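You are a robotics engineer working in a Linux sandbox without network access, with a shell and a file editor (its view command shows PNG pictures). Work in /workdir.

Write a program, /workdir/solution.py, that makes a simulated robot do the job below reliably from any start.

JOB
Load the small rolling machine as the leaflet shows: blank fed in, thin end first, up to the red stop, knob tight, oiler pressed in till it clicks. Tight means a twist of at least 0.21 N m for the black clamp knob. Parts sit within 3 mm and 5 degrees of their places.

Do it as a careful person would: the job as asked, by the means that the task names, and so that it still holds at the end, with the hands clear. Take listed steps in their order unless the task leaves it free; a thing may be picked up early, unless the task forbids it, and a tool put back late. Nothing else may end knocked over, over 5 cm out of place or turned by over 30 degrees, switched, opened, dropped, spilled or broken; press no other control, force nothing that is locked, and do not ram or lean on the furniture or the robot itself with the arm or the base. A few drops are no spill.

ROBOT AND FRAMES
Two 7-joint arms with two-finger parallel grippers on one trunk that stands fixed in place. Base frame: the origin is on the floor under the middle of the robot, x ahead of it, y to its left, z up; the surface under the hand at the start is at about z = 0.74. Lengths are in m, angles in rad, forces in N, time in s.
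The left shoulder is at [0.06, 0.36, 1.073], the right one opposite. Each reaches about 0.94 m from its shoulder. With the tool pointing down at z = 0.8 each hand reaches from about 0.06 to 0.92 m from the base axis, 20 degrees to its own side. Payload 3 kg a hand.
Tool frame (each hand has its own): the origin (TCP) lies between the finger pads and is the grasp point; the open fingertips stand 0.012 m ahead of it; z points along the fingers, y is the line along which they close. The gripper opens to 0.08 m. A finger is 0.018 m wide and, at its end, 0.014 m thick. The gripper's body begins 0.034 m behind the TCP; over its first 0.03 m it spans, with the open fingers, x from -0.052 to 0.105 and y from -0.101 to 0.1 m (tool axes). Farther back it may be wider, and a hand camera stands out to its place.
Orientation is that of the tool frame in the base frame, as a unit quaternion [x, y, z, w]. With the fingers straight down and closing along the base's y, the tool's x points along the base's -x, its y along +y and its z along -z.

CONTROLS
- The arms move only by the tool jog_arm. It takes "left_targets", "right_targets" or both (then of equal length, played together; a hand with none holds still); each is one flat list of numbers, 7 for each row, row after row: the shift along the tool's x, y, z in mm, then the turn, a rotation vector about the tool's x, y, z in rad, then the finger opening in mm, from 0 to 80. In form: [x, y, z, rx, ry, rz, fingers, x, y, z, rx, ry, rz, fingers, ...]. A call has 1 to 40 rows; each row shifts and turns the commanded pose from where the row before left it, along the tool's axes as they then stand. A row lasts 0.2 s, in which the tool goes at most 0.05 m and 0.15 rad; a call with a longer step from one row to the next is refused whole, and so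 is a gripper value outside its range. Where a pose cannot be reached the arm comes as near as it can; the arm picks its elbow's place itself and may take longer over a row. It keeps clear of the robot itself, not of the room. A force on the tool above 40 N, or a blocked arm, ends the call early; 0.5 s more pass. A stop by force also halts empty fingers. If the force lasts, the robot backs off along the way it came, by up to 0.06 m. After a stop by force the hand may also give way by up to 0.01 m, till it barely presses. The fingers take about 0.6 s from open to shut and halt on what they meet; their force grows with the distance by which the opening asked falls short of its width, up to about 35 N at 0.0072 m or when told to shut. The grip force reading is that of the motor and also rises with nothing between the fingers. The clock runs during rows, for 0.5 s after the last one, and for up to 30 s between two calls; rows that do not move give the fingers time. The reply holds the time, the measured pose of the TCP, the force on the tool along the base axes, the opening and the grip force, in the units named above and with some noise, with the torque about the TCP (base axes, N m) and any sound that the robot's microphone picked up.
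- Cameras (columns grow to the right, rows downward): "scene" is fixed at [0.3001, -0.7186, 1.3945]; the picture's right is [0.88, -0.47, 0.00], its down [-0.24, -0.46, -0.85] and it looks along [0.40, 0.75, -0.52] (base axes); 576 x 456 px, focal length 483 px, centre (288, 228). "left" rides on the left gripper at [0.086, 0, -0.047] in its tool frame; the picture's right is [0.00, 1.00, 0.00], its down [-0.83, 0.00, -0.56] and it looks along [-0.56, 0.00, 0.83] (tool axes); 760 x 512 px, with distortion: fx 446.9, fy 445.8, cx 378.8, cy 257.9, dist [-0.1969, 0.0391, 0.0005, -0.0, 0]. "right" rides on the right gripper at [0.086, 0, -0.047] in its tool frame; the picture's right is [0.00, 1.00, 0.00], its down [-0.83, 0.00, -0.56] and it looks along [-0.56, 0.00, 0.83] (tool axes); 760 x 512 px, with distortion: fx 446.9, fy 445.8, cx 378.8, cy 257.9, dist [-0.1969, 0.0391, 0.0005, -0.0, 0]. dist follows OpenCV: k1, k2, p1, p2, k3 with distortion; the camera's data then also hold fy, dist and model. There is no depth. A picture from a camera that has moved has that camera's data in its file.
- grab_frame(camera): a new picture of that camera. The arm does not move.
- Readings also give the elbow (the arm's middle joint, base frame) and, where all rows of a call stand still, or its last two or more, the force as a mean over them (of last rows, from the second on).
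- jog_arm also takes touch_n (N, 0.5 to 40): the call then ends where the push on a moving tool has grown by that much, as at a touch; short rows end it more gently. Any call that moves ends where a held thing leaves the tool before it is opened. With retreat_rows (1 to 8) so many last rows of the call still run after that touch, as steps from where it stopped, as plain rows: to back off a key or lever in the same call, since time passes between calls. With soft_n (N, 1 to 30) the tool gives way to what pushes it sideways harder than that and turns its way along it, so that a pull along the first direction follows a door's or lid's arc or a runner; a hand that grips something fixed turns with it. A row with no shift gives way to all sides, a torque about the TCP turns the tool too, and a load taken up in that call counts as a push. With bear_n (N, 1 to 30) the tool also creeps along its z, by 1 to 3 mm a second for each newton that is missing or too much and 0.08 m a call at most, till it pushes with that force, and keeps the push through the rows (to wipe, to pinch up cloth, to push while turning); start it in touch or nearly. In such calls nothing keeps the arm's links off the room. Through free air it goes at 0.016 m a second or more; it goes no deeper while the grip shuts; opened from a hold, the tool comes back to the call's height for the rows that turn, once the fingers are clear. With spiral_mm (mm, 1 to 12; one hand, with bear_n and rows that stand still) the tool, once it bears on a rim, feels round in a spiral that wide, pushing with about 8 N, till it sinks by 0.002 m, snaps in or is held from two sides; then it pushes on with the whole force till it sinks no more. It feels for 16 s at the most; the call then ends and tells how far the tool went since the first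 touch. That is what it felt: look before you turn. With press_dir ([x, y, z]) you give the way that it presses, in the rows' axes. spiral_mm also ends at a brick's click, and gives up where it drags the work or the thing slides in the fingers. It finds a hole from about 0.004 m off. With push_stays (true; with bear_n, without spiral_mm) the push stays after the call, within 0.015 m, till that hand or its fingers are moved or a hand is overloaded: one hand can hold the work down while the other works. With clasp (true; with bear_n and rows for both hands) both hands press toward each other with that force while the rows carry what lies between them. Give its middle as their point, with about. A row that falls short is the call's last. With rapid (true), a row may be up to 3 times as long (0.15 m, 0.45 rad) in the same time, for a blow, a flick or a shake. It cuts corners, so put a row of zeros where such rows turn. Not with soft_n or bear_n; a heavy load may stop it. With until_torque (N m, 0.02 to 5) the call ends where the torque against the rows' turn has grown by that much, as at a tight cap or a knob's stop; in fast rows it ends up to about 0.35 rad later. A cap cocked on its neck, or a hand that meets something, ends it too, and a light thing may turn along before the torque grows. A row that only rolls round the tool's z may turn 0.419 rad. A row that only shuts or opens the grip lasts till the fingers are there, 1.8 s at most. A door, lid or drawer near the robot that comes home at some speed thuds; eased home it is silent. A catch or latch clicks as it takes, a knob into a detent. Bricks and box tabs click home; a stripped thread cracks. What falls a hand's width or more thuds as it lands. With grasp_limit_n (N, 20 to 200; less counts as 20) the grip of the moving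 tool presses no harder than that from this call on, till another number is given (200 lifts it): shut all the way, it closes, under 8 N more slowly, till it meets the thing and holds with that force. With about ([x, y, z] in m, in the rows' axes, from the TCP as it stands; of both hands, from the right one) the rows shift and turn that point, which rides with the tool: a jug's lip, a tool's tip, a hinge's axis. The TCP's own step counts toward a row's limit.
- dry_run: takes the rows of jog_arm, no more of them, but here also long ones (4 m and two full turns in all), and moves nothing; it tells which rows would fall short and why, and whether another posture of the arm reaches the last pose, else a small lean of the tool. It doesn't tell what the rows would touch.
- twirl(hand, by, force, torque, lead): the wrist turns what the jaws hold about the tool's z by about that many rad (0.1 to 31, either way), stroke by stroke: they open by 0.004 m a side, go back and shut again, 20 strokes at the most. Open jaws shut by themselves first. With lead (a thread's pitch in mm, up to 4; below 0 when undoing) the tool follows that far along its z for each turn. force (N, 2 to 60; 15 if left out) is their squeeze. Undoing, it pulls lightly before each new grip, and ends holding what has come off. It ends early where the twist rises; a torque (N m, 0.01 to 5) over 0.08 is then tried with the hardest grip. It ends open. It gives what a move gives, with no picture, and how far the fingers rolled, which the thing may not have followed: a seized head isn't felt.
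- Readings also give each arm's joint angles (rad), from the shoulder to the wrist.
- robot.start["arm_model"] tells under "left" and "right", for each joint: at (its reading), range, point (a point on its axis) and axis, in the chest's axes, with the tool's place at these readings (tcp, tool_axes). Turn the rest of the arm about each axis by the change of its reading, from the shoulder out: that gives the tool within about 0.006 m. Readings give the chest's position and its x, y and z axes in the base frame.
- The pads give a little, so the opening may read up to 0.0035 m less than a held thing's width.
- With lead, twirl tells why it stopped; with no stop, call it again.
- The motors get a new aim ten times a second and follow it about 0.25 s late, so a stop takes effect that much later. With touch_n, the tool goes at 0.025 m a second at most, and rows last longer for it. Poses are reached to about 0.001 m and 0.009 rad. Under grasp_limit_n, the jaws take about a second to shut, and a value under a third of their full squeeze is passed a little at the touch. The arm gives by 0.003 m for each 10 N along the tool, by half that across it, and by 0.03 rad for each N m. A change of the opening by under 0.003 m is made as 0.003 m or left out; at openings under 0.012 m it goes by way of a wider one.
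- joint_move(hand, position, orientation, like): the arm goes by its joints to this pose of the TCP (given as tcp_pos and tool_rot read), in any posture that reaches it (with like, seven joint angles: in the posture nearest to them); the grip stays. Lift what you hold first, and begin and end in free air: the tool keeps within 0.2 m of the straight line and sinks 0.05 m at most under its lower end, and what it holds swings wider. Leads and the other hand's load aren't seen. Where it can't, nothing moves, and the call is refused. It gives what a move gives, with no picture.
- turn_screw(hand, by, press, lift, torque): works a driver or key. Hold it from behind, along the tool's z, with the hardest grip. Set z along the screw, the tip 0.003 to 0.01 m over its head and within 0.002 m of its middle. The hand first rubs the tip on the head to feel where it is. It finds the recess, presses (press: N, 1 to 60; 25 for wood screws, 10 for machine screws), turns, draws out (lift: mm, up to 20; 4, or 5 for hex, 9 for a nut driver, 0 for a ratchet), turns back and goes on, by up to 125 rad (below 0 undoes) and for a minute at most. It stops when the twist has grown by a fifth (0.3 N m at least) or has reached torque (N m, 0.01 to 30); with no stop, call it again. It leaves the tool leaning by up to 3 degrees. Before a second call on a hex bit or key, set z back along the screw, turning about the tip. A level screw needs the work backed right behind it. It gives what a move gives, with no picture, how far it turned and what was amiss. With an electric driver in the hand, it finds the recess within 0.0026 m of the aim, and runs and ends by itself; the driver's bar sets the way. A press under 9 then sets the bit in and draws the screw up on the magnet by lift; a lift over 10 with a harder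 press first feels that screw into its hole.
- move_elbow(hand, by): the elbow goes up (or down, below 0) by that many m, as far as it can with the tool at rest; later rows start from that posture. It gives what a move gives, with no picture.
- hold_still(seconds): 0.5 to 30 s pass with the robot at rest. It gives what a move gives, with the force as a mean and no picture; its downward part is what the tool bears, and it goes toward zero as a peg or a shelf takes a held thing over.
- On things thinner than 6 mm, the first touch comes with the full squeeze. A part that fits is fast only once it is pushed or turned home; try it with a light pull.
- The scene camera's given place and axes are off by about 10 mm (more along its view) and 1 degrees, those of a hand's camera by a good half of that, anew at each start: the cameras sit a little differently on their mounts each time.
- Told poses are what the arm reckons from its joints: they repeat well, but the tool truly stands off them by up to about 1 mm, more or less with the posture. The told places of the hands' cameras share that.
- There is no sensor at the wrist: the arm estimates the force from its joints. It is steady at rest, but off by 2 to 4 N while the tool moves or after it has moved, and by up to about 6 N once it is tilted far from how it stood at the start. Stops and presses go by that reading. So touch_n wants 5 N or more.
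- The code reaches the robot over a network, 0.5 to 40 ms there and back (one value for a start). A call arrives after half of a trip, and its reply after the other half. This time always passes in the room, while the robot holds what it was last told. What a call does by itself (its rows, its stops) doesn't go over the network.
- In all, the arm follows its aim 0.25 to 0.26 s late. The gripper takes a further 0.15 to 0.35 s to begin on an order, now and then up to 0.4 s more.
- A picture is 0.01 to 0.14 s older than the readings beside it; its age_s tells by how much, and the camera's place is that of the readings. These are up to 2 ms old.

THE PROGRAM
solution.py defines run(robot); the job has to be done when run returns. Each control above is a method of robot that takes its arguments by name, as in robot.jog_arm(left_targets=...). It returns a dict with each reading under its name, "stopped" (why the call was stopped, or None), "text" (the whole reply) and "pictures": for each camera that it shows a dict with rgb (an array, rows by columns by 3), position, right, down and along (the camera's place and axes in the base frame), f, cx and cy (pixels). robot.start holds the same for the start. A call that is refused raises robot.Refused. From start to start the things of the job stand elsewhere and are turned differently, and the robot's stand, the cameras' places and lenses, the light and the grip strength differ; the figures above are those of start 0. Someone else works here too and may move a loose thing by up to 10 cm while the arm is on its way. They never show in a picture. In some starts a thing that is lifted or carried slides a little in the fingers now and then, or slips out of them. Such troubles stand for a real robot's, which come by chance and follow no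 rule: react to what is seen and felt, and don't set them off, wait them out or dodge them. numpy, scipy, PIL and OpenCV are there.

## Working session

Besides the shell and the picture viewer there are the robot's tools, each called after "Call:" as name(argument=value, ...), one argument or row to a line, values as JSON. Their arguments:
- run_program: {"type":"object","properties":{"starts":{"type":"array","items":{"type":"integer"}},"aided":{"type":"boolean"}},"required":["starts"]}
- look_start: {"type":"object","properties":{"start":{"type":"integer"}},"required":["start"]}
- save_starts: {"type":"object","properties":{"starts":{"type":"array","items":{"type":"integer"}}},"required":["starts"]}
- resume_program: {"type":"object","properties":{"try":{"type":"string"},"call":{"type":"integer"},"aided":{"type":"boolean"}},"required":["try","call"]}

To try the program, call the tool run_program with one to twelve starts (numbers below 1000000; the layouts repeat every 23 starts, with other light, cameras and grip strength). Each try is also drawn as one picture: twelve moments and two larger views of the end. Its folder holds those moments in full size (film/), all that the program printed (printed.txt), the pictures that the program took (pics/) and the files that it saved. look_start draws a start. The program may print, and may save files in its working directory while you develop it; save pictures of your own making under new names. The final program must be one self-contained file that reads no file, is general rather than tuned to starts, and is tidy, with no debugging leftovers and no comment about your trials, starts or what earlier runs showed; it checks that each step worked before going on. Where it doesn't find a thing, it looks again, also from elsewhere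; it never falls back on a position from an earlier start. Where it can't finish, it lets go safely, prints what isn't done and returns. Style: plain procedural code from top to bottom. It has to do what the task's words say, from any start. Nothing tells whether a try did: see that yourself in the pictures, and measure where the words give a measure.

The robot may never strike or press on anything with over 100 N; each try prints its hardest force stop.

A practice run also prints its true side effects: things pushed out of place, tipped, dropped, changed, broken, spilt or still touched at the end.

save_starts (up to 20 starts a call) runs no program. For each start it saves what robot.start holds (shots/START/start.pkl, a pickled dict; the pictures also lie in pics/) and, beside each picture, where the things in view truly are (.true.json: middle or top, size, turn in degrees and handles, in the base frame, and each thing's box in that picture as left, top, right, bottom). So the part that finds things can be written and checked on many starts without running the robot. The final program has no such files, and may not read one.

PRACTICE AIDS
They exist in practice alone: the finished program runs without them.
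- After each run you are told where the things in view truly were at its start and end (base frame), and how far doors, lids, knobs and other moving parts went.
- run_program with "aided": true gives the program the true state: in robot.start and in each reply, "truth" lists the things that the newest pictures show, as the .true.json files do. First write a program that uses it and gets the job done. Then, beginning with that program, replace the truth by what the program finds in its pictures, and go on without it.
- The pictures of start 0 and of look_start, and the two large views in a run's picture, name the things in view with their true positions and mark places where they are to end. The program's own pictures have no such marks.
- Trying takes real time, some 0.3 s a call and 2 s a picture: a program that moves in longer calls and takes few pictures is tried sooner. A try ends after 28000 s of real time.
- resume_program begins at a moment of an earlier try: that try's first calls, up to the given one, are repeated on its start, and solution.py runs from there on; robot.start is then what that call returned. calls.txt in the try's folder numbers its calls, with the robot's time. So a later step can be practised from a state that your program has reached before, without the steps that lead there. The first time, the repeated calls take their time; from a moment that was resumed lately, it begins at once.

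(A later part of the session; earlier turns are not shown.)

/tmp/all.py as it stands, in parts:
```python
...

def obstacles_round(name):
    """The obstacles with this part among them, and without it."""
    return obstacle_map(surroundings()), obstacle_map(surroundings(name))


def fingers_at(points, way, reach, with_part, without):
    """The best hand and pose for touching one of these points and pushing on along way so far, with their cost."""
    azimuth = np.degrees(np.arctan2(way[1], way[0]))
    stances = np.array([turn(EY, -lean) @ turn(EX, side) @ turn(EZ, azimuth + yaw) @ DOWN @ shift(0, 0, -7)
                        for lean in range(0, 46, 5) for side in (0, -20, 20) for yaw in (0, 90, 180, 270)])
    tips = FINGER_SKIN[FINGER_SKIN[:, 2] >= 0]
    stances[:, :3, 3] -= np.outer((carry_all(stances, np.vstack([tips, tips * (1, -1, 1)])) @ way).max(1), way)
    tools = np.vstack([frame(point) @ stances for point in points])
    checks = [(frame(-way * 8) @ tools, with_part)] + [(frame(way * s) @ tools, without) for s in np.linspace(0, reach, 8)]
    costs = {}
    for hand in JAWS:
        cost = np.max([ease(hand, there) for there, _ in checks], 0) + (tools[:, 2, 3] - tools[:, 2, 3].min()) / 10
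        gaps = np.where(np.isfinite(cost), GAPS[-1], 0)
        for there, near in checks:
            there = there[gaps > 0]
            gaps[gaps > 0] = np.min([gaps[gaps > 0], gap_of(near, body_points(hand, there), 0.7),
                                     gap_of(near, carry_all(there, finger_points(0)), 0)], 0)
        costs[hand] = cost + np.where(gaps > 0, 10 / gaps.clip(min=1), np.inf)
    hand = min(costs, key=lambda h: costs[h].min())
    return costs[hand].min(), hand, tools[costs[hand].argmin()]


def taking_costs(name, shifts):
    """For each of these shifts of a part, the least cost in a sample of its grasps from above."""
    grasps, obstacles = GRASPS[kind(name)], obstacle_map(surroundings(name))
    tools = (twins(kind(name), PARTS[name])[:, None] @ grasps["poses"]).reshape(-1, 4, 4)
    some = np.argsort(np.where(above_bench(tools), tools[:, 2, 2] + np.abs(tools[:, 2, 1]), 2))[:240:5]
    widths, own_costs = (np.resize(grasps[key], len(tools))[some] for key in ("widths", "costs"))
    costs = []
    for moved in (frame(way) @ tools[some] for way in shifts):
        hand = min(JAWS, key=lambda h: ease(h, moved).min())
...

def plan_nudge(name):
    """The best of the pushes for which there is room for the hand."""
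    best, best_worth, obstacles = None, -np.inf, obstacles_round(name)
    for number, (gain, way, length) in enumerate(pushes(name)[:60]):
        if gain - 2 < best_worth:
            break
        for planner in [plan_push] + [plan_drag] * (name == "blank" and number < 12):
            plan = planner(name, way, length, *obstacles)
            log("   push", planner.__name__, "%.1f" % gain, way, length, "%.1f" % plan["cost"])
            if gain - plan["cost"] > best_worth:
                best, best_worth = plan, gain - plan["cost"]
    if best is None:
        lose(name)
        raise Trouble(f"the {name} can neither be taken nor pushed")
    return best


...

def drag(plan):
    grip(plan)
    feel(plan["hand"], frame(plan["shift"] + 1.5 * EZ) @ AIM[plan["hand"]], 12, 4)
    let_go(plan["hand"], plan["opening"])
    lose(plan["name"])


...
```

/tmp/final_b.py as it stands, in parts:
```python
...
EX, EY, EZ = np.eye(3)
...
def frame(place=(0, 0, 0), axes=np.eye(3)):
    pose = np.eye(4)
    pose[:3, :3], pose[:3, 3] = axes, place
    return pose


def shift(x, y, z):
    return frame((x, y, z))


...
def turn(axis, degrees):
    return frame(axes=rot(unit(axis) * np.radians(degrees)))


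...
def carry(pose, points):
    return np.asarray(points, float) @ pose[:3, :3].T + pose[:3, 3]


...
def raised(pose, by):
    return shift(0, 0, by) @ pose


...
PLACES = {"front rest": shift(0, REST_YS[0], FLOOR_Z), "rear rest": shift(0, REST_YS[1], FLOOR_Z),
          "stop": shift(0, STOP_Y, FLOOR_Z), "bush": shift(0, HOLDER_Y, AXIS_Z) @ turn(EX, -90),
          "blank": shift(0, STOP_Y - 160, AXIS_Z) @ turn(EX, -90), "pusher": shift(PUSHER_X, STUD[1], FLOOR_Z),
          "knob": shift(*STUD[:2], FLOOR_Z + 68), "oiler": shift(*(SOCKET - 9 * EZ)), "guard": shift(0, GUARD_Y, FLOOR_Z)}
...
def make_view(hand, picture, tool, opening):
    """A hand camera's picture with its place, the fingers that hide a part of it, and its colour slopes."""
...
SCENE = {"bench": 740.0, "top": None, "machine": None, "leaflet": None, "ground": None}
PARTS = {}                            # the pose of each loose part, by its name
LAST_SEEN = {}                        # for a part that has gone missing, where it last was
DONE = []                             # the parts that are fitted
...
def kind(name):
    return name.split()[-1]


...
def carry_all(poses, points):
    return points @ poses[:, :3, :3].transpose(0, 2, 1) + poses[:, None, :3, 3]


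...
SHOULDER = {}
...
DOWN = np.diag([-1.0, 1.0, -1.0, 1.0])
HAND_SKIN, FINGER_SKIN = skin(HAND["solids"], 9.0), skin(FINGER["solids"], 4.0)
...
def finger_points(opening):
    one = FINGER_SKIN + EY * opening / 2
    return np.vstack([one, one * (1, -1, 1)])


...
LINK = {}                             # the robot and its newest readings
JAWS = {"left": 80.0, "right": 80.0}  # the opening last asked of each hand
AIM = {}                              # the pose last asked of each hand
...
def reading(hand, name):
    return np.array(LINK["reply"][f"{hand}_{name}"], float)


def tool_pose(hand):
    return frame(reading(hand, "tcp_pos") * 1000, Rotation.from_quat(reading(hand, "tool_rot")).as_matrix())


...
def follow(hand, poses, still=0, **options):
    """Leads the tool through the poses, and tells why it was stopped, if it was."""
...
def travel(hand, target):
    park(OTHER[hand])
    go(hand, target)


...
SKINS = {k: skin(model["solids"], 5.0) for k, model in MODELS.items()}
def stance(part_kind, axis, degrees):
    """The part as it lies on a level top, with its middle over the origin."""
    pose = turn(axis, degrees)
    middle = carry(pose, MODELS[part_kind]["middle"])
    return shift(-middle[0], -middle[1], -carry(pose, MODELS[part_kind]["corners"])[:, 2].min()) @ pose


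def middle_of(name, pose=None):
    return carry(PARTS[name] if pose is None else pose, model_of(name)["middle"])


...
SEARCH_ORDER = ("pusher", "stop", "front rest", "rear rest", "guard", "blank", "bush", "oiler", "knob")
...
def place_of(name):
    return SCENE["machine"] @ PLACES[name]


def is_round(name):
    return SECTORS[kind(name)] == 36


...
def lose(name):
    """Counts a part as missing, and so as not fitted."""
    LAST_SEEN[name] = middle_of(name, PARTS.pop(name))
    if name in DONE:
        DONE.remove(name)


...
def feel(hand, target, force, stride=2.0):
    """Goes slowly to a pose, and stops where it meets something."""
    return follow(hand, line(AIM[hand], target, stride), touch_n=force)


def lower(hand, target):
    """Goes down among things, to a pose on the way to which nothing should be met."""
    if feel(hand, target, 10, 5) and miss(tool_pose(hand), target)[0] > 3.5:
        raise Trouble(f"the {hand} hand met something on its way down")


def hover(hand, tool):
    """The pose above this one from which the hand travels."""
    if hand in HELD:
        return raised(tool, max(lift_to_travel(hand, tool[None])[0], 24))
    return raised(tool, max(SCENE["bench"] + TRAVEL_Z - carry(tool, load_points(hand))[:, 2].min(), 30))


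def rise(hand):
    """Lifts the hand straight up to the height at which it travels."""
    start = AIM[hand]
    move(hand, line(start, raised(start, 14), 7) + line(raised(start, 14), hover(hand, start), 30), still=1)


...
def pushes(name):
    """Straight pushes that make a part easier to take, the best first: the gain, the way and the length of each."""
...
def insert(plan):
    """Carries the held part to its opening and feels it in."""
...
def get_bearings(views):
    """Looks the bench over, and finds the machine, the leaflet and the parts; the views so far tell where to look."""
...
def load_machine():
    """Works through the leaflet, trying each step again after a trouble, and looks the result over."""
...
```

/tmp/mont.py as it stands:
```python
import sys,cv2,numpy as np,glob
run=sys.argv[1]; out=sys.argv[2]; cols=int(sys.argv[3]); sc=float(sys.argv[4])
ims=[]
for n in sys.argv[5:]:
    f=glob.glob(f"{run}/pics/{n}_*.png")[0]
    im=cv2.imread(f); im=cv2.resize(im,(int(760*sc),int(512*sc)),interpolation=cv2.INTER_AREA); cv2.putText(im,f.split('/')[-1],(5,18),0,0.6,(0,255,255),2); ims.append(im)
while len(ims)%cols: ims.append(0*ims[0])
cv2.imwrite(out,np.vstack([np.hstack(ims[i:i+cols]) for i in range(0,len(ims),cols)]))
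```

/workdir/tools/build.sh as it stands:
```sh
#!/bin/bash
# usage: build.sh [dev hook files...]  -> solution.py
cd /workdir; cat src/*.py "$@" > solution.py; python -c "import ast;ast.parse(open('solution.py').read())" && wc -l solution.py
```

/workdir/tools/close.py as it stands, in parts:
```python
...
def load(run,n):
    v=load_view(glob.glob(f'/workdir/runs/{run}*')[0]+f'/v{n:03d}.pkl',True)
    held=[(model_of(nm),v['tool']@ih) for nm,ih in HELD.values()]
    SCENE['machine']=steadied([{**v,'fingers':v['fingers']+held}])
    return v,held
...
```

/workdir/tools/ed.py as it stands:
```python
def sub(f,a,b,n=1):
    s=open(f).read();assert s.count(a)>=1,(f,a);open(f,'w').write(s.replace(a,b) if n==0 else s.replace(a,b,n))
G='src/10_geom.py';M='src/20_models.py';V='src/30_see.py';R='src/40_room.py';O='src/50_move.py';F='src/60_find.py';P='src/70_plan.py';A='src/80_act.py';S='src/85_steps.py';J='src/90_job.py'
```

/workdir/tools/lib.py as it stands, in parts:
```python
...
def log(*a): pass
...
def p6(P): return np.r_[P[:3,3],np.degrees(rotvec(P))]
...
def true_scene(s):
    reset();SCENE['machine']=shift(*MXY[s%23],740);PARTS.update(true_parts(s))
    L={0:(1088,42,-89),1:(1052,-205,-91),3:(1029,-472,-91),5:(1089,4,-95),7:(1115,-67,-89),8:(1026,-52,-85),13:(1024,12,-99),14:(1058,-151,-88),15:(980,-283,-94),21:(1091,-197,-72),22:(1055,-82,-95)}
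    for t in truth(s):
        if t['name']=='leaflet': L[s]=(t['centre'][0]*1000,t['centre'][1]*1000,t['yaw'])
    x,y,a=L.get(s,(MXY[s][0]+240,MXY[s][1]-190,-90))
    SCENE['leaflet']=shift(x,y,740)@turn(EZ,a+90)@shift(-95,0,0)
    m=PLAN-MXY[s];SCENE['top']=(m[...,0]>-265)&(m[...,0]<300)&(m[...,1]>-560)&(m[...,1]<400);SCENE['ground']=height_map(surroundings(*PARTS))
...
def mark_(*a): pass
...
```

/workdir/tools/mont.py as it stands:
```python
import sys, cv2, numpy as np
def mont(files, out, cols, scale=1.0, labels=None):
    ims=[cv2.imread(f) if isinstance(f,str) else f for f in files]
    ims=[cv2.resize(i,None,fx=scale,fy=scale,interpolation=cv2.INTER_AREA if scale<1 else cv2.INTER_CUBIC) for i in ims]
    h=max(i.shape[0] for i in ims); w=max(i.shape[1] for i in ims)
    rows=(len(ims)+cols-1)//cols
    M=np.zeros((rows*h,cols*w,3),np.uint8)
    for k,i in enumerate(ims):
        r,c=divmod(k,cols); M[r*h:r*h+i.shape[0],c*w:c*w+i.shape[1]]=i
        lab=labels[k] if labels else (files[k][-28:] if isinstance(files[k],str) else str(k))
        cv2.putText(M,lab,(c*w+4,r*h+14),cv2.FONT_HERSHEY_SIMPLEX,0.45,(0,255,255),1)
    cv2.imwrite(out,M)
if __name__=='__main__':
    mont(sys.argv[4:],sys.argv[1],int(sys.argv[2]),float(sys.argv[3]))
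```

```bash
cd /workdir && cat > /tmp/e1.py <<'P'
import sys; sys.path.insert(0,'tools')
from ed import *
sub(A,'''def obstacles_round(name):''','''FINGERTIPS = finger_points(0)[finger_points(0)[:, 2] >= 0]
RAKE = 20                             # the length of a stroke with the fingertips on a part; a round one would roll off later


def obstacles_round(name):''')
sub(A,'''def fingers_at(points, way, reach, with_part, without):
    """The best hand and pose for touching one of these points and pushing on along way so far, with their cost."""
    azimuth = np.degrees(np.arctan2(way[1], way[0]))
    stances = np.array([turn(EY, -lean) @ turn(EX, side) @ turn(EZ, azimuth + yaw) @ DOWN @ shift(0, 0, -7)
                        for lean in range(0, 46, 5) for side in (0, -20, 20) for yaw in (0, 90, 180, 270)])
    tips = FINGER_SKIN[FINGER_SKIN[:, 2] >= 0]
    stances[:, :3, 3] -= np.outer((carry_all(stances, np.vstack([tips, tips * (1, -1, 1)])) @ way).max(1), way)
    tools = np.vstack([frame(point) @ stances for point in points])
    checks = [(frame(-way * 8) @ tools, with_part)] + [(frame(way * s) @ tools, without) for s in np.linspace(0, reach, 8)]
    costs = {}
''','''def facing(way):
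    """The four ways in which the hand can point straight down, squarely to this direction."""
    return [turn(EZ, np.degrees(np.arctan2(way[1], way[0])) + yaw) @ DOWN for yaw in (0, 90, 180, 270)]


def best_stroke(tools, lead_in, stroke, with_part, without):
    """The best hand and pose for the shut fingers, which come in by one shift and go on by another, with their cost."""
    checks = [(frame(-lead_in) @ tools, with_part)] + [(frame(stroke * s) @ tools, without) for s in np.linspace(0, 1, 8)]
    costs = {}
''')
sub(A,'''    return costs[hand].min(), hand, tools[costs[hand].argmin()]

''','''    return costs[hand].min(), hand, tools[costs[hand].argmin()]


def fingers_at(points, way, reach, with_part, without):
    """The best hand and pose for touching one of these points and pushing on along way so far, with their cost."""
    stances = np.array([turn(EY, -lean) @ turn(EX, side) @ down @ shift(0, 0, -7)
                        for lean in range(0, 46, 5) for side in (0, -20, 20) for down in facing(way)])
    stances[:, :3, 3] -= np.outer((carry_all(stances, FINGERTIPS) @ way).max(1), way)
    return best_stroke(np.vstack([frame(point) @ stances for point in points]), way * 8, way * reach, with_part, without)

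''')
sub(A,'''def plan_nudge(name):
    """The best of the pushes for which there is room for the hand."""
    best, best_worth, obstacles = None, -np.inf, obstacles_round(name)
    for number, (gain, way, length) in enumerate(pushes(name)[:60]):
        if gain - 2 < best_worth:
            break
        for planner in [plan_push] + [plan_drag] * (name == "blank" and number < 12):
''','''def plan_rake(name, way, length, with_part, without):
    """How the fingertips can bear on the top of a part and draw it so far, out of a corner with no room behind it."""
    points = carry(PARTS[name], SKINS[kind(name)])
    crest = points[points[:, 2] > points[:, 2].max() - 1]
    top = np.array([*crest[np.linalg.norm(crest - crest.mean(0), axis=1).argmin(), :2], points[:, 2].max()])
    tools = np.array([turn(way, lean) @ down for lean in range(-30, 31, 10) for down in facing(way)])
    for tool, tips in zip(tools, carry_all(tools, FINGERTIPS)):
        lowest = tips[tips[:, 2] < tips[:, 2].min() + 0.1]
        tool[:3, 3] = top - lowest.mean(0) - way * (np.ptp(lowest @ way) / 2 - 4)
    cost, hand, tool = best_stroke(tools, -EZ * 5, way * length, with_part, without)
    return {"name": name, "hand": hand, "cost": cost + 5, "tool": tool, "shift": way * length, "act": rake}


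def plan_nudge(name):
    """The best of the pushes for which there is room for the hand."""
    best, best_worth, obstacles = None, -np.inf, obstacles_round(name)
    for number, (gain, way, length) in enumerate(pushes(name)):
        if gain - 2 < best_worth:
            break
        fitting = {plan_push: number < 60, plan_drag: name == "blank" and number < 12, plan_rake: length == RAKE}
        for planner in filter(fitting.get, fitting):
''')
sub(A,'''def drag(plan):''','''def rake(plan):
    hand, name, tool = plan["hand"], plan["name"], plan["tool"]
    JAWS[hand] = 0.0
    travel(hand, hover(hand, tool))
    lose(name)
    lower(hand, raised(tool, 6))
    feel(hand, raised(tool, -6), 5, 1.5)
    log("   on top", p6(tool_pose(hand))[:3] - tool[:3, 3], reading(hand, "force"))
    pressed = raised(tool_pose(hand), -2)
    follow(hand, [pressed])
    log("   pressed", p6(tool_pose(hand))[:3] - tool[:3, 3], reading(hand, "force"))
    feel(hand, frame(plan["shift"]) @ pressed, 14, 3)
    log("   raked", p6(tool_pose(hand))[:3] - tool[:3, 3], reading(hand, "force"))
    rise(hand)


def drag(plan):''')
P
python /tmp/e1.py && cat > dev/hook_m.py <<'P'


def run(robot):
    "resume a try that saved no state: take bearings anew, and count these parts as fitted"
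    done, lost, last = eval(open("/workdir/dev/midway.txt").read())
    LINK.update(robot=robot, reply=robot.start)
    AIM.update({h: tool_pose(h) for h in JAWS})
    SHOULDER.update(left=np.array([60, 360, 1073.]), right=np.array([60, -360, 1073.]))
    d = _pk.load(open("/workdir/dev/midway.pkl", "rb"))
    views = [make_view(h, d["pictures"][h], frame(np.array(d[h + "_tcp_pos"]) * 1000, Rotation.from_quat(d[h + "_tool_rot"]).as_matrix()), 80) for h in JAWS]
    global SEARCH_ORDER, find
    find0 = find
    def find(name, views, near=None):
        for n in done:
            PARTS[n] = place_of(n)
        return name in done or name in lost or find0(name, views, near)
    get_bearings(views)
    find = find0
    DONE[:] = done
    LAST_SEEN.update({k: np.array(v, float) for k, v in lost.items()})
    mark_("ready")
    global mark_0
    if last:
        m0 = globals()["mark_"]
        def m1(what):
            m0(what)
            if what == last:
                raise KeyboardInterrupt
        globals()["mark_"] = m1
    try:
        load_machine()
    except KeyboardInterrupt:
        print("reached", last)
P
ls shots 2>/dev/null | head -40; cat tools/test_plan.py | head -40; cat tools/lib.py | head -40
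```

```text
0
1
10
11
12
13
14
15
16
17
18
19
2
20
21
22
3
4
5
6
7
8
9
exec(open('/workdir/tools/lib.py').read())
import faulthandler; faulthandler.dump_traceback_later(int(os.environ.get("TB",9999)),exit=True)
rng=np.random.default_rng(int(sys.argv[1]))
names=[n for n in PLACES if n!='rear rest' and (len(sys.argv)<3 or kind(n) in sys.argv[2:])]
for name in names:
    for lie in STANCES[kind(name)]:
        s=int(rng.choice([1,4,9,16,18,21,0,6,3,7]))
        true_scene(s);DONE[:]=list(PLACES)[:list(PLACES).index(name)]
        for n in DONE: PARTS[n]=place_of(n)
        del PARTS[name]
        H=widened(height_map(surroundings()),4)
        while True:
            P=shift(*carry(SCENE['machine'],(rng.uniform(-230,130),rng.uniform(-400,200),0)))@turn(EZ,rng.uniform(0,360))@stance(kind(name),*lie)
            pts=carry(P,SKINS[kind(name)])
            if height_at(H,pts).max()<741 and over_bench(pts).all(): break
        PARTS[name]=P
        if os.environ.get("V"): log=print; print(p6(P), s)
        print(name,int(np.argmax(lie[0])),lie[1],'L%d'%s,carry(inv(SCENE['machine']),P[:3,3])[:2].round(),rehearse(name,7),flush=True)
import sys,pickle,glob,json,time,os
def log(*a): pass
exec(compile(''.join(open(f).read() for f in sorted(glob.glob('/workdir/src/*.py'))),'/tmp/all.py','exec'))
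open('/tmp/all.py','w').write(''.join(open(f).read() for f in sorted(glob.glob('/workdir/src/*.py'))))
sys.path.insert(0,'/workdir/tools')
from mont import mont
np.set_printoptions(suppress=True,precision=2,linewidth=190)
def truth(s):
    T={}
    for c in ['scene','left','right']:
        for t in json.load(open(f'/workdir/shots/{s%23}/pics/000_{c}.true.json'))['things']: T[(t['name'],tuple(t['centre']))]=t
    return list(T.values())
def start_views(s):
    d=pickle.load(open(f'/workdir/shots/{s}/start.pkl','rb'))
    return [make_view(h,d['pictures'][h],frame(np.array(d[h+'_tcp_pos'])*1000,Rotation.from_quat(d[h+'_tool_rot']).as_matrix()),80) for h in('left','right')]
def overlay(v,things,z=1,box=None):
    im=cv2.resize(v['rgb'].clip(0,255).astype(np.uint8)[:,:,::-1],None,fx=z,fy=z,interpolation=cv2.INTER_CUBIC)
    for k,(m,p) in enumerate(things):
        _,_,px,n=seen_edges(m,p,v,things[:k]+things[k+1:])
        for a in px: cv2.circle(im,tuple(np.round(((a+0.5)*z-0.5)*16).astype(int)),10,(255,0,255),-1,cv2.LINE_AA,4)
    if box is not None: im=im[max(0,box[1]*z):box[3]*z,max(0,box[0]*z):box[2]*z]
    return im
def classim(v):
    c=colours(v);im=np.zeros(v['rgb'].shape,np.uint8);im[:]=(255,0,255)
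    for k,col in dict(bench=(120,170,190),grey=(200,200,200),black=(0,0,0),gold=(0,220,255),red=(0,0,255),green=(0,200,0),blue=(255,0,0)).items(): im[c[k]]=col
    im[~v['free']]//=2
    return im
def load_view(f,state=False):
    d=pickle.load(open(f,'rb'));p=dict(d['picture']);p['rgb']=cv2.imdecode(p['rgb'],1)
    if state:
        for k in ('MOUNT','SCENE','PARTS','HELD','BENCH_TINT'): globals()[k].clear();globals()[k].update(d[k])
        TOLD.update(d.get('TOLD',{}));SCENE['ground']=height_map(surroundings(*PARTS))
    return make_view(d['hand'],p,d['tool'],d['opening'])
SHOULDER.update(left=np.array([60,360,1073.]),right=np.array([60,-360,1073.]))
class Fake:
    "kinematic stand-in for offline path tests"
    class Refused(Exception): pass
    def __init__(s,n):
        s.start=pickle.load(open(f'/workdir/shots/{n}/start.pkl','rb'));s.r=dict(s.start);s.rows=0;s.log=[]
    def jog_arm(s,**k):
```

Call:
save_starts(
  starts=[142],
)

```text
shots/142: start.pkl, pics/000_scene.true.json, pics/000_right.true.json, pics/000_left.true.json
```

```bash
cd /workdir && cp shots/142/start.pkl dev/midway.pkl && sed -n 40,120p tools/lib.py; cat > /tmp/t1.py <<'P'
exec(open('/workdir/tools/lib.py').read())
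true_scene(4); name='oiler'
DONE[:]=list(PLACES)[:list(PLACES).index(name)]
for n in DONE: PARTS[n]=place_of(n)
PARTS[name]=shift(783,98,740)@turn(EZ,180)@stance('oiler',EX,90)
print(p6(PARTS[name]) if 'p6' in globals() else PARTS[name], SCENE['machine'][:3,3], middle_of(name))
log=print
t=time.time();p=plan_nudge(name);print(p,time.time()-t)
P
python /tmp/t1.py 2>&1 | grep -v 'plan_push.*inf' | tail -40
```

```text
    def jog_arm(s,**k):
        for h in('left','right'):
            if h+'_targets' not in k: continue
            P=frame(np.array(s.r[h+'_tcp_pos'])*1000,Rotation.from_quat(s.r[h+'_tool_rot']).as_matrix())
            for r in np.reshape(k[h+'_targets'],(-1,7)):
                assert np.linalg.norm(r[:3])<=50 and np.linalg.norm(r[3:6])<=0.15,r
                P=nudged(P,r[:6]);s.rows+=1;a=posture(h,P[None]);s.log.append((a['reach'][0],abs(a['roll'][0]),a['bend'][0]))
            s.r[h+'_tcp_pos']=P[:3,3]/1000;s.r[h+'_tool_rot']=Rotation.from_matrix(P[:3,:3]).as_quat();s.r[h+'_grip_width']=r[6]/1000
        return dict(s.r)
    def grab_frame(s,camera): return s.start
MXY={0:(785,150),1:(835,0),2:(785,200),3:(785,-200),4:(835,150),5:(785,200),6:(785,0),7:(785,100),8:(785,150),9:(835,150),10:(785,150),11:(785,100),12:(785,150),13:(835,150),14:(785,50),15:(785,50),16:(835,0),17:(785,50),18:(835,100),19:(785,100),20:(835,0),21:(835,50),22:(785,100)}
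SURV={int(d.split('start')[1]):d for d in sorted(glob.glob('/workdir/runs/00[789]_start*')+glob.glob('/workdir/runs/010_start*'))}
def reset():
    for h in MOUNT: MOUNT[h]=np.eye(4)
    TOLD.clear();BENCH_TINT.clear();PARTS.clear();HELD.clear();SCENE.update(bench=740.,machine=None,leaflet=None)
def load_survey(s):
    reset();vs=[load_view(f'{SURV[s]}/v{i:03d}.pkl') for i in range(12)]
    return vs
def p6(P): return np.r_[P[:3,3],np.degrees(rotvec(P))]
KIND={'green vee rest':'rest','red depth stop':'stop','bronze guide bush':'bush','short steel blank':'blank','blue pusher block':'pusher','clear die guard':'guard','black clamp knob':'knob','brass drip oiler':'oiler'}
def true_pose(t):
    k=KIND[t['name']];y=t['yaw']
    if k in('rest','pusher','guard'): R=turn(EZ,y+90)
    elif k in('stop','knob'): R=turn(EZ,y+(30 if k=='knob' else 0))
    elif k=='bush': R=turn(EZ,y-90)@turn(EX,90+t['tilt'])
    elif k=='blank': R=turn(EZ,y-90)@turn(EX,90)
    else: R=turn(EZ,(y if t['centre'][2]<0.755 else -90)-90)@turn(EX,90)
    return shift(*(np.array(t['centre'])*1000-carry(R,MODELS[k]['middle'])))@R
def true_parts(s):
    P={}
    for t in truth(s):
        if t['name'] in KIND:
            k=KIND[t['name']]
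            P[('front rest' if 'front rest' not in P else 'rear rest') if k=='rest' else k]=true_pose(t)
    return P
def perr(k,A,B):
    d=carry(A,MODELS[k]['middle'])-carry(B,MODELS[k]['middle'])
    a=angle_between(A[:3,2],B[:3,2]) if SECTORS[k]==36 else min(miss(A@turn(EZ,360/SECTORS[k]*i),B)[1] for i in range(SECTORS[k]))
    return d,a
def calibrated(s):
    vs=load_survey(s)
    for h in MOUNT: find_mount(h,vs[:2])
    for v in vs[:2]: colours(v)
    SCENE['machine']=calibrate(spot_machine(vs[2:],740.)[1],vs[2:],[]);SCENE['bench']=SCENE['machine'][2,3];SCENE['ground']=height_map(surroundings(*PARTS))
    return vs[2:]
def true_scene(s):
    reset();SCENE['machine']=shift(*MXY[s%23],740);PARTS.update(true_parts(s))
    L={0:(1088,42,-89),1:(1052,-205,-91),3:(1029,-472,-91),5:(1089,4,-95),7:(1115,-67,-89),8:(1026,-52,-85),13:(1024,12,-99),14:(1058,-151,-88),15:(980,-283,-94),21:(1091,-197,-72),22:(1055,-82,-95)}
    for t in truth(s):
        if t['name']=='leaflet': L[s]=(t['centre'][0]*1000,t['centre'][1]*1000,t['yaw'])
    x,y,a=L.get(s,(MXY[s][0]+240,MXY[s][1]-190,-90))
    SCENE['leaflet']=shift(x,y,740)@turn(EZ,a+90)@shift(-95,0,0)
    m=PLAN-MXY[s];SCENE['top']=(m[...,0]>-265)&(m[...,0]<300)&(m[...,1]>-560)&(m[...,1]<400);SCENE['ground']=height_map(surroundings(*PARTS))
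def lean(T): return angle_between(T[:3,2],-EZ)

def load_state(f):
    d=pickle.load(open(f,'rb'))
    for k in ('TOLD','MOUNT','SCENE','PARTS','HELD','BENCH_TINT','JAWS','AIM','LAST_SEEN'):
        if k in d: globals()[k].clear();globals()[k].update(d[k])
    DONE[:]=d.get('DONE',[]);SCENE['ground']=height_map(surroundings(*PARTS))
def mark_(*a): pass
def getviews(run,c0,c1):
    import re
    d=glob.glob(f'/workdir/runs/{run}*')[0];ns=[]
    for l in open(d+'/log.txt'):
        m=re.match(r'\s*[\d.]+ #(\d+)\s+\[view (\d+)',l)
        if m and c0<=int(m[1])<=c1: ns.append(int(m[2]))
    views=[load_view(d+f'/v{n:03d}.pkl',True) for n in ns]
    DONE[:]=pickle.load(open(d+f'/v{ns[-1]:03d}.pkl','rb'))['DONE']
    for view in views: view["off"] = inv(camera(view)) @ SCENE["machine"] @ inv(steadied([view])) @ camera(view)
    return views
def rehearse(n,k=5,quiet=False):
    out=''
    for _ in range(k):
        t=time.time()
        try:
            m,p,fin=next_move(n)
            if p is None:
                q=plan_nudge(m);PARTS[m]=frame(q['shift'])@PARTS[m];out+=' %s(%s,%s,%.1f)'%(q['act'].__name__,m,q['shift'].round(),q['cost'])
            else:
                T=p['start']@inv(p['in_hand']);PARTS[m]=p['end']
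[783.    75.   752.     0.   127.28 127.28] [835. 150. 740.] [783.  98. 752.]
   push plan_rake 8.0 [-0.87 -0.5   0.  ] 20 inf
   push plan_rake 7.8 [-0.77 -0.64  0.  ] 20 inf
   push plan_rake 7.7 [-0.94 -0.34  0.  ] 20 inf
   push plan_rake 7.1 [-0.98 -0.17  0.  ] 20 inf
   push plan_rake 7.0 [-0.64 -0.77  0.  ] 20 inf
   push plan_rake 6.1 [-1.  0.  0.] 20 inf
   push plan_rake 5.9 [-0.5  -0.87  0.  ] 20 inf
   push plan_rake 4.8 [-0.98  0.17  0.  ] 20 inf
   push plan_rake 4.2 [-0.34 -0.94  0.  ] 20 inf
   push plan_rake 3.5 [-0.94  0.34  0.  ] 20 inf
   push plan_rake 2.4 [-0.17 -0.98  0.  ] 20 14.0
   push plan_rake 0.4 [-0. -1.  0.] 20 inf
   push plan_rake -1.6 [ 0.17 -0.98  0.  ] 20 inf
   push plan_rake -3.5 [ 0.34 -0.94  0.  ] 20 inf
{'name': 'oiler', 'hand': 'left', 'cost': np.float64(13.991366561597985), 'tool': array([[ -0.17,  -0.93,   0.34, 794.41],
       [ -0.98,   0.16,  -0.06, 109.33],
       [ -0.  ,  -0.34,  -0.94, 780.06],
       [  0.  ,   0.  ,   0.  ,   1.  ]]), 'shift': array([ -3.47, -19.7 ,   0.  ]), 'act': <function rake at 0x7f1d34c2d300>} 7.582351207733154
```

```bash
cd /workdir && cat > /tmp/e2.py <<'P'
import sys; sys.path.insert(0,'tools')
from ed import *
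sub(A,'''    tools = np.array([turn(way, lean) @ down for lean in range(-30, 31, 10) for down in facing(way)])
''','''    rolls = is_round(name) and abs(PARTS[name][:3, 2] @ way) < 0.9    # then it needs a level stretch of fingertip
    tools = np.array([turn(way, lean) @ turn(np.cross(EZ, way), pitch) @ down for lean in range(-40, 41, 10)
                      for pitch in ((0,) if rolls else (0, -15, 15, -30, 30)) for down in facing(way)])
''')
sub(A,"- way * (np.ptp(lowest @ way) / 2 - 4)","- way * (np.ptp(lowest @ way) / 2 - 4) * rolls")
P
python /tmp/e2.py; python /tmp/t1.py 2>&1 | grep -v 'plan_push.*inf' | tail -22
echo '(["front rest","rear rest","stop","bush","blank","pusher","knob"], {"oiler": (783,98,752)}, None)' > dev/midway.txt; tools/build.sh dev/hook_log.py dev/hook_m.py
```

```text
[783.    75.   752.     0.   127.28 127.28] [835. 150. 740.] [783.  98. 752.]
   push plan_rake 8.0 [-0.87 -0.5   0.  ] 20 inf
   push plan_rake 7.8 [-0.77 -0.64  0.  ] 20 inf
   push plan_rake 7.7 [-0.94 -0.34  0.  ] 20 inf
   push plan_rake 7.1 [-0.98 -0.17  0.  ] 20 inf
   push plan_rake 7.0 [-0.64 -0.77  0.  ] 20 inf
   push plan_rake 6.1 [-1.  0.  0.] 20 inf
   push plan_rake 5.9 [-0.5  -0.87  0.  ] 20 inf
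   push plan_rake 4.8 [-0.98  0.17  0.  ] 20 inf
   push plan_rake 4.2 [-0.34 -0.94  0.  ] 20 9.4
   push plan_rake 3.5 [-0.94  0.34  0.  ] 20 inf
   push plan_rake 2.4 [-0.17 -0.98  0.  ] 20 10.0
   push plan_rake 0.4 [-0. -1.  0.] 20 9.6
   push plan_rake -1.6 [ 0.17 -0.98  0.  ] 20 12.1
{'name': 'oiler', 'hand': 'left', 'cost': np.float64(9.443718056296316), 'tool': array([[  0.14,   0.88,   0.45, 792.94],
       [  0.87,  -0.32,   0.37, 105.61],
       [  0.47,   0.34,  -0.81, 782.78],
       [  0.  ,   0.  ,   0.  ,   1.  ]]), 'shift': array([ -6.84, -18.79,   0.  ]), 'act': <function rake at 0x7fb3b8ba1260>} 7.604082822799683
2745 solution.py
```

Call:
resume_program(
  try="070_start142",
  call=519,
)

```text
start 142: the program ran to its end; ended at 1565 s after 239 calls; force stops 0; side effects: none; picture: runs/073_start142/film.png
truly, at the start (base frame, m): green vee rest middle [0.615, 0.012, 0.769], turned 96.0 degrees; green vee rest middle [0.682, -0.006, 0.769], turned -17.0 degrees; red depth stop middle [0.622, 0.295, 0.796], turned -88.0 degrees; bronze guide bush middle [0.603, 0.124, 0.756], turned -5.0 degrees; short steel blank middle [0.735, -0.07, 0.766], turned -90.0 degrees; blue pusher block middle [0.608, -0.194, 0.774], turned 151.0 degrees; clear die guard middle [0.826, -0.313, 0.803], turned -70.0 degrees; black clamp knob middle [0.601, -0.108, 0.752], turned -6.0 degrees; brass drip oiler middle [0.673, 0.124, 0.752], turned -47.0 degrees
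truly, at the end (base frame, m): green vee rest middle [0.835, 0.049, 0.785], turned 90.0 degrees; green vee rest middle [0.835, -0.047, 0.785], turned 90.0 degrees; red depth stop middle [0.835, 0.24, 0.812], turned 90.0 degrees; bronze guide bush middle [0.835, 0.137, 0.81], turned -90.0 degrees; short steel blank middle [0.835, 0.08, 0.81], turned -90.0 degrees; blue pusher block middle [0.846, -0.1, 0.79], turned -90.0 degrees; clear die guard middle [0.835, 0.194, 0.819], turned 90.0 degrees; black clamp knob middle [0.858, -0.108, 0.836], turned -85.0 degrees; brass drip oiler middle [0.835, 0.143, 0.864], turned 107.0 degrees
oiler: the oiler has not got to its place
```

```bash
cd /workdir; cat runs/073_start142/printed.txt; grep -v 'plan_push.*inf\|plan_rake.*inf\|\[view' runs/073_start142/log.txt | cut -c1-190 | head -120
```

```text
oiler: the oiler has not got to its place
1018.4 #22 [835.37 150.01 740.09  -0.    -0.     0.02] [array([-0.76,  0.62,  0.24, -0.04, -0.42, -0.34]), array([ 1.06, -6.2 , -3.21, -0.17, -0.17, -0.22])] (np.float64(0.742749062746692), 
1018.4 #22    find guard 0.79 616 [ 826.22 -312.9   740.68   -0.     -0.   -160.48]
1018.4 #22 ===== ready call 22
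1018.4 #22 ===== oiler call 22
1045.9 #30    find oiler 0.53 282 [784.    56.25 752.21   0.86 126.91 126.88]
1045.9 #30    push plan_rake 4.8 [-0.5  -0.87  0.  ] 20 15.0
1045.9 #30    push plan_rake 3.0 [-0.34 -0.94  0.  ] 20 9.2
1045.9 #30    push plan_rake 2.9 [-0.5   0.87  0.  ] 20 17.8
1045.9 #30    push plan_rake 1.5 [-0.34  0.94  0.  ] 20 9.4
1045.9 #30    push plan_rake 1.0 [-0.17 -0.98  0.  ] 20 9.5
1045.9 #30    push plan_rake 0.1 [-0.17  0.98  0.  ] 20 11.2
1045.9 #30    push plan_push -0.2 [0. 1. 0.] 10 2.5
1090.0 #43    find oiler 0.52 285 [ 783.62   65.52  752.17    0.   -127.29 -127.27]
1090.0 #43    push plan_rake 3.4 [-0.34 -0.94  0.  ] 20 9.5
1090.0 #43    push plan_rake 1.3 [-0.17 -0.98  0.  ] 20 10.0
1090.0 #43    push plan_rake -0.7 [-0. -1.  0.] 20 8.9
1090.0 #43    push plan_push -1.2 [0. 1. 0.] 10 2.6
1139.6 #56    find oiler 0.52 269 [782.98  74.53 752.06   1.   126.83 126.82]
1139.6 #56    push plan_rake 4.3 [-0.34 -0.94  0.  ] 20 9.4
1139.6 #56    push plan_rake 2.5 [-0.17 -0.98  0.  ] 20 10.0
1139.6 #56    push plan_rake 0.4 [-0. -1.  0.] 20 9.6
1139.6 #56    push plan_rake -1.6 [ 0.17 -0.98  0.  ] 20 11.3
1172.7 #59       ~ jog_arm stopped in row 9 (left hand): TOUCH []
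1172.7 #59    on top [-0.32  0.69 -1.14] [ 1.  -1.2  1.8]
1173.4 #60    pressed [-0.32  0.69 -1.14] [ 0.8 -1.7  4.4]
1175.3 #61    raked [ -6.42 -16.31  -1.04] [2.7 1.9 5.6]
1192.0 #70    find oiler 0.50 258 [777.23  57.61 752.16   1.21 126.72 126.74]
1192.0 #70    push plan_rake 25.1 [-0.34 -0.94  0.  ] 20 8.7
1192.0 #70    push plan_rake 24.0 [-0.17 -0.98  0.  ] 20 9.1
1192.0 #70    push plan_rake 22.5 [-0. -1.  0.] 20 8.6
1192.0 #70    push plan_rake 20.4 [ 0.17 -0.98  0.  ] 20 7.7
1231.7 #73       ~ jog_arm stopped in row 9 (left hand): TOUCH []
1231.7 #73    on top [ 0.03  0.62 -1.44] [ 0.7 -1.7 -2.1]
1232.4 #74    pressed [ 0.03  0.82 -1.44] [ 1.  -2.6  0.9]
1234.3 #75    raked [ -6.67 -17.28  -3.04] [ 3.3 -1.6  1.8]
1251.0 #84    find oiler 0.48 246 [767.56  44.45 752.33   1.28 126.71 126.69]
1251.0 #84    chain 1 4
1251.0 #84    plan oiler via None oiler None direct inf detour 16.5
1275.9 #86    again oiler 0.63 [767.8   44.5  751.99   0.81 126.92 126.9 ] [0.35 0.42]
1278.5 #88    again oiler 0.67 [767.75  44.63 752.05   0.92 126.86 126.87] [0.14 0.09]
1281.8 #91    down None [-0.57  0.06 -0.34  0.11 -0.14 -0.15] [-1.1 -1.1 -1. ]
1283.6 #92    grip 44.4 46 43.4 [-1.5 -2.  -1.4]
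1283.6 #93    in hand oiler False 0.26 [ 0.66  0.29 -0.12  0.02  0.    0.01]
1283.6 #93    slid oiler 0.26 [ 0.66  0.29 -0.12  0.02  0.    0.01]
1287.6 #96    in hand oiler False 0.23 [ 0.03  0.18 -0.26  0.03  0.   -0.  ]
1287.6 #96    slid oiler 0.23 [ 0.03  0.18 -0.26  0.03  0.   -0.  ]
1298.5 #99       ~ jog_arm stopped in row 13 (left hand): TOUCH []
1316.8 #112    find oiler 0.51 262 [687.48 426.24 752.51  18.57 117.6  117.59]
1316.8 #112    plan oiler via None oiler left direct 6.9 detour inf
1334.1 #114    again oiler 0.53 [687.37 426.17 752.39  18.67 117.55 117.53] [0.16 0.1 ]
1336.7 #116    again oiler 0.58 [687.74 426.34 752.2   18.57 117.6  117.59] [0.42 0.1 ]
1340.6 #119    down None [ 0.6  -0.08  0.01  0.16  0.17 -0.04] [-1.9  0.   1.3]
1341.9 #120    grip 22.599999999999998 24 43.8 [-1.7 -0.1  1.1]
1341.9 #121    in hand oiler False 0.56 [-0.07  0.34  0.49 -0.08 -0.01  0.09]
1345.0 #124    in hand oiler True 0.93 [ 0.05  0.02 -0.04  0.01 -0.   -0.01]
1350.0 #126    in hand oiler True 0.82 [-0.1  -0.03  0.08  0.01 -0.   -0.01]
1350.0 #126    machine [-0.17 -0.1   0.44] [ 0.01 -0.   -0.01]
1350.0 #126    off [24.26  0.21]
1353.2 #130    in hand oiler True 0.83 [ 0.01  0.   -0.    0.   -0.   -0.  ]
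1353.2 #130    machine [-0.22 -0.16  0.41] [ 0.01 -0.   -0.  ]
1353.2 #130    off [0.71 0.16]
1355.7 #132    peck [0. 0. 0.] False in 5.4 [-0.06 -0.35  3.56 -0.14  0.12 -0.11] [ 0.6 -1.7 -0.9]
1358.2 #133       ~ jog_arm heard: snap ['heard']
1358.2 #133    left at [ 0.44 -0.    0.55 -0.37 -0.57 -0.05] [-2.1  1.5 16.2]
1363.4 #138    watch oiler 0.64 [ 0.21  0.06  0.63  0.04 -0.36  0.  ]
1363.4 #138 TROUBLE the oiler has not got to its place
1363.4 #138 ===== oiler call 138
1363.4 #138 ===== finish oiler call 138
1363.4 #138 ===== guard call 138
1363.4 #138    chain 1 1
1363.4 #138    plan guard via None guard None direct inf detour 12.3
1370.3 #139    UNWIND [ 2.15  0.77 -2.54  2.65  0.44  1.2  -0.7 ]
1381.9 #144    again guard 0.82 [ 826.7  -312.48  740.11    0.     -0.   -160.44] [0.86 0.04]
1385.9 #147    down None [ 0.3  -1.01  0.67 -0.04  0.13  0.31] [2.  0.6 2.1]
1387.4 #148    grip 23.5 24 44.2 [1.9 0.5 2.2]
1387.4 #149    in hand guard False 0.77 [ 0.05 -0.02  0.16 -0.32  0.03 -0.32]
1390.5 #152    in hand guard True 0.91 [-0.03  0.01  0.01 -0.01 -0.    0.  ]
1394.3 #154    in hand guard True 0.88 [ 0.08  0.03 -0.06 -0.04 -0.01 -0.04]
1394.3 #154    machine [ 0.08  0.51 -0.05] [ 0.    0.   -0.06]
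1394.3 #154    off [24.65  0.37]
1397.5 #158    in hand guard True 0.89 [ 0.02  0.01  0.01 -0.01 -0.   -0.01]
1397.5 #158    machine [ 0.26  0.97 -0.44] [ 0.    0.01 -0.05]
1397.5 #158    off [0.97 0.33]
1400.2 #159       ~ jog_arm stopped in row 9 (right hand): TOUCH []
1405.5 #164    again guard 0.70 [ 651.95 -251.31  740.31    0.15    0.02   89.72] [0.75 0.06]
1405.5 #164    plan guard via None guard left direct 7.6 detour inf
1418.1 #167    again guard 0.77 [ 651.83 -251.94  740.5     0.13    0.02   89.59] [0.65 0.13]
1422.0 #170    down None [-0.14 -0.33  0.37 -0.22  0.1   0.16] [-0.3  0.4  1.4]
1423.3 #171    grip 23.2 24 43.9 [-0.4 -0.3  1.7]
1423.3 #172    in hand guard False 0.79 [-0.78  0.07  0.32  0.24 -0.01 -0.31]
1426.3 #175    in hand guard True 0.91 [ 0.02  0.03 -0.01  0.    0.02  0.01]
1431.1 #177    in hand guard True 0.79 [-0.01 -0.    0.3  -1.07  0.08  2.48]
1431.1 #177    machine [-0.38 -0.59 -0.17] [ 0.01  0.01 -0.06]
1431.1 #177    off [84.28  3.07]
1437.5 #181    in hand guard True 0.80 [-0.03 -0.03  0.01 -0.03  0.06 -0.01]
1437.5 #181    machine [-0.38 -0.69 -0.  ] [ 0.04  0.   -0.04]
1437.5 #181    off [1.9  0.32]
1440.4 #183    tip 0 [ 0.86 -1.13 -2.97 -0.3  -0.18 -0.36] [ 1.3 -3.2 -2.1]
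1442.7 #184    level [-0.48 -4.13 10.36  0.19  0.23  0.15] [-2.5 -2.  -1.5]
1443.8 #185    righted [-0.11 -2.88  5.16 -0.36  0.05  0.02] [-0.5 -1.8 -1.7]
1445.7 #186    home False short 0.5 [-1.7 -0.7  6. ]
1445.7 #187    in hand guard True 0.70 [0.03 0.15 0.14 0.25 0.05 0.61]
1445.7 #187    left at [-0.07 -0.76  0.34 -0.16  0.26 -0.4 ] [-1.7 -0.7  6. ]
1451.6 #192    watch guard 0.76 [ 0.26  0.2   0.01 -0.19  0.04 -0.14]
1451.6 #192 ===== finish guard call 192
1456.8 #193    UNWIND [ 1.82  0.98 -2.29  2.62  0.7   1.36 -0.94]
1497.0 #213    inspect front rest 0.77 [0.4 0. ]
1497.0 #213    inspect rear rest 0.79 [0.3 0.1]
1497.0 #213    inspect stop 0.40 [4.1 5.3]
1497.0 #213    inspect bush 0.64 [0.3 0.5]
1497.0 #213    inspect blank 0.63 [1.2 0.1]
1497.0 #213    inspect pusher 0.78 [0.4 0.1]
1497.0 #213    inspect knob 0.67 [0.4 4.8]
1497.0 #213    inspect oiler 0.56 [0.5 0.4]
1497.0 #213    inspect guard 0.71 [0.6 0.3]
1497.0 #213 ===== stop call 213
1513.5 #221    find stop 0.63 256 [835.96 239.69 756.77  -1.23  -0.17   2.79]
1513.5 #221 ===== finish stop call 221
1565.1 #239    inspect front rest 0.78 [0.3 0.1]
1565.1 #239    inspect rear rest 0.80 [0.3 0.1]
```

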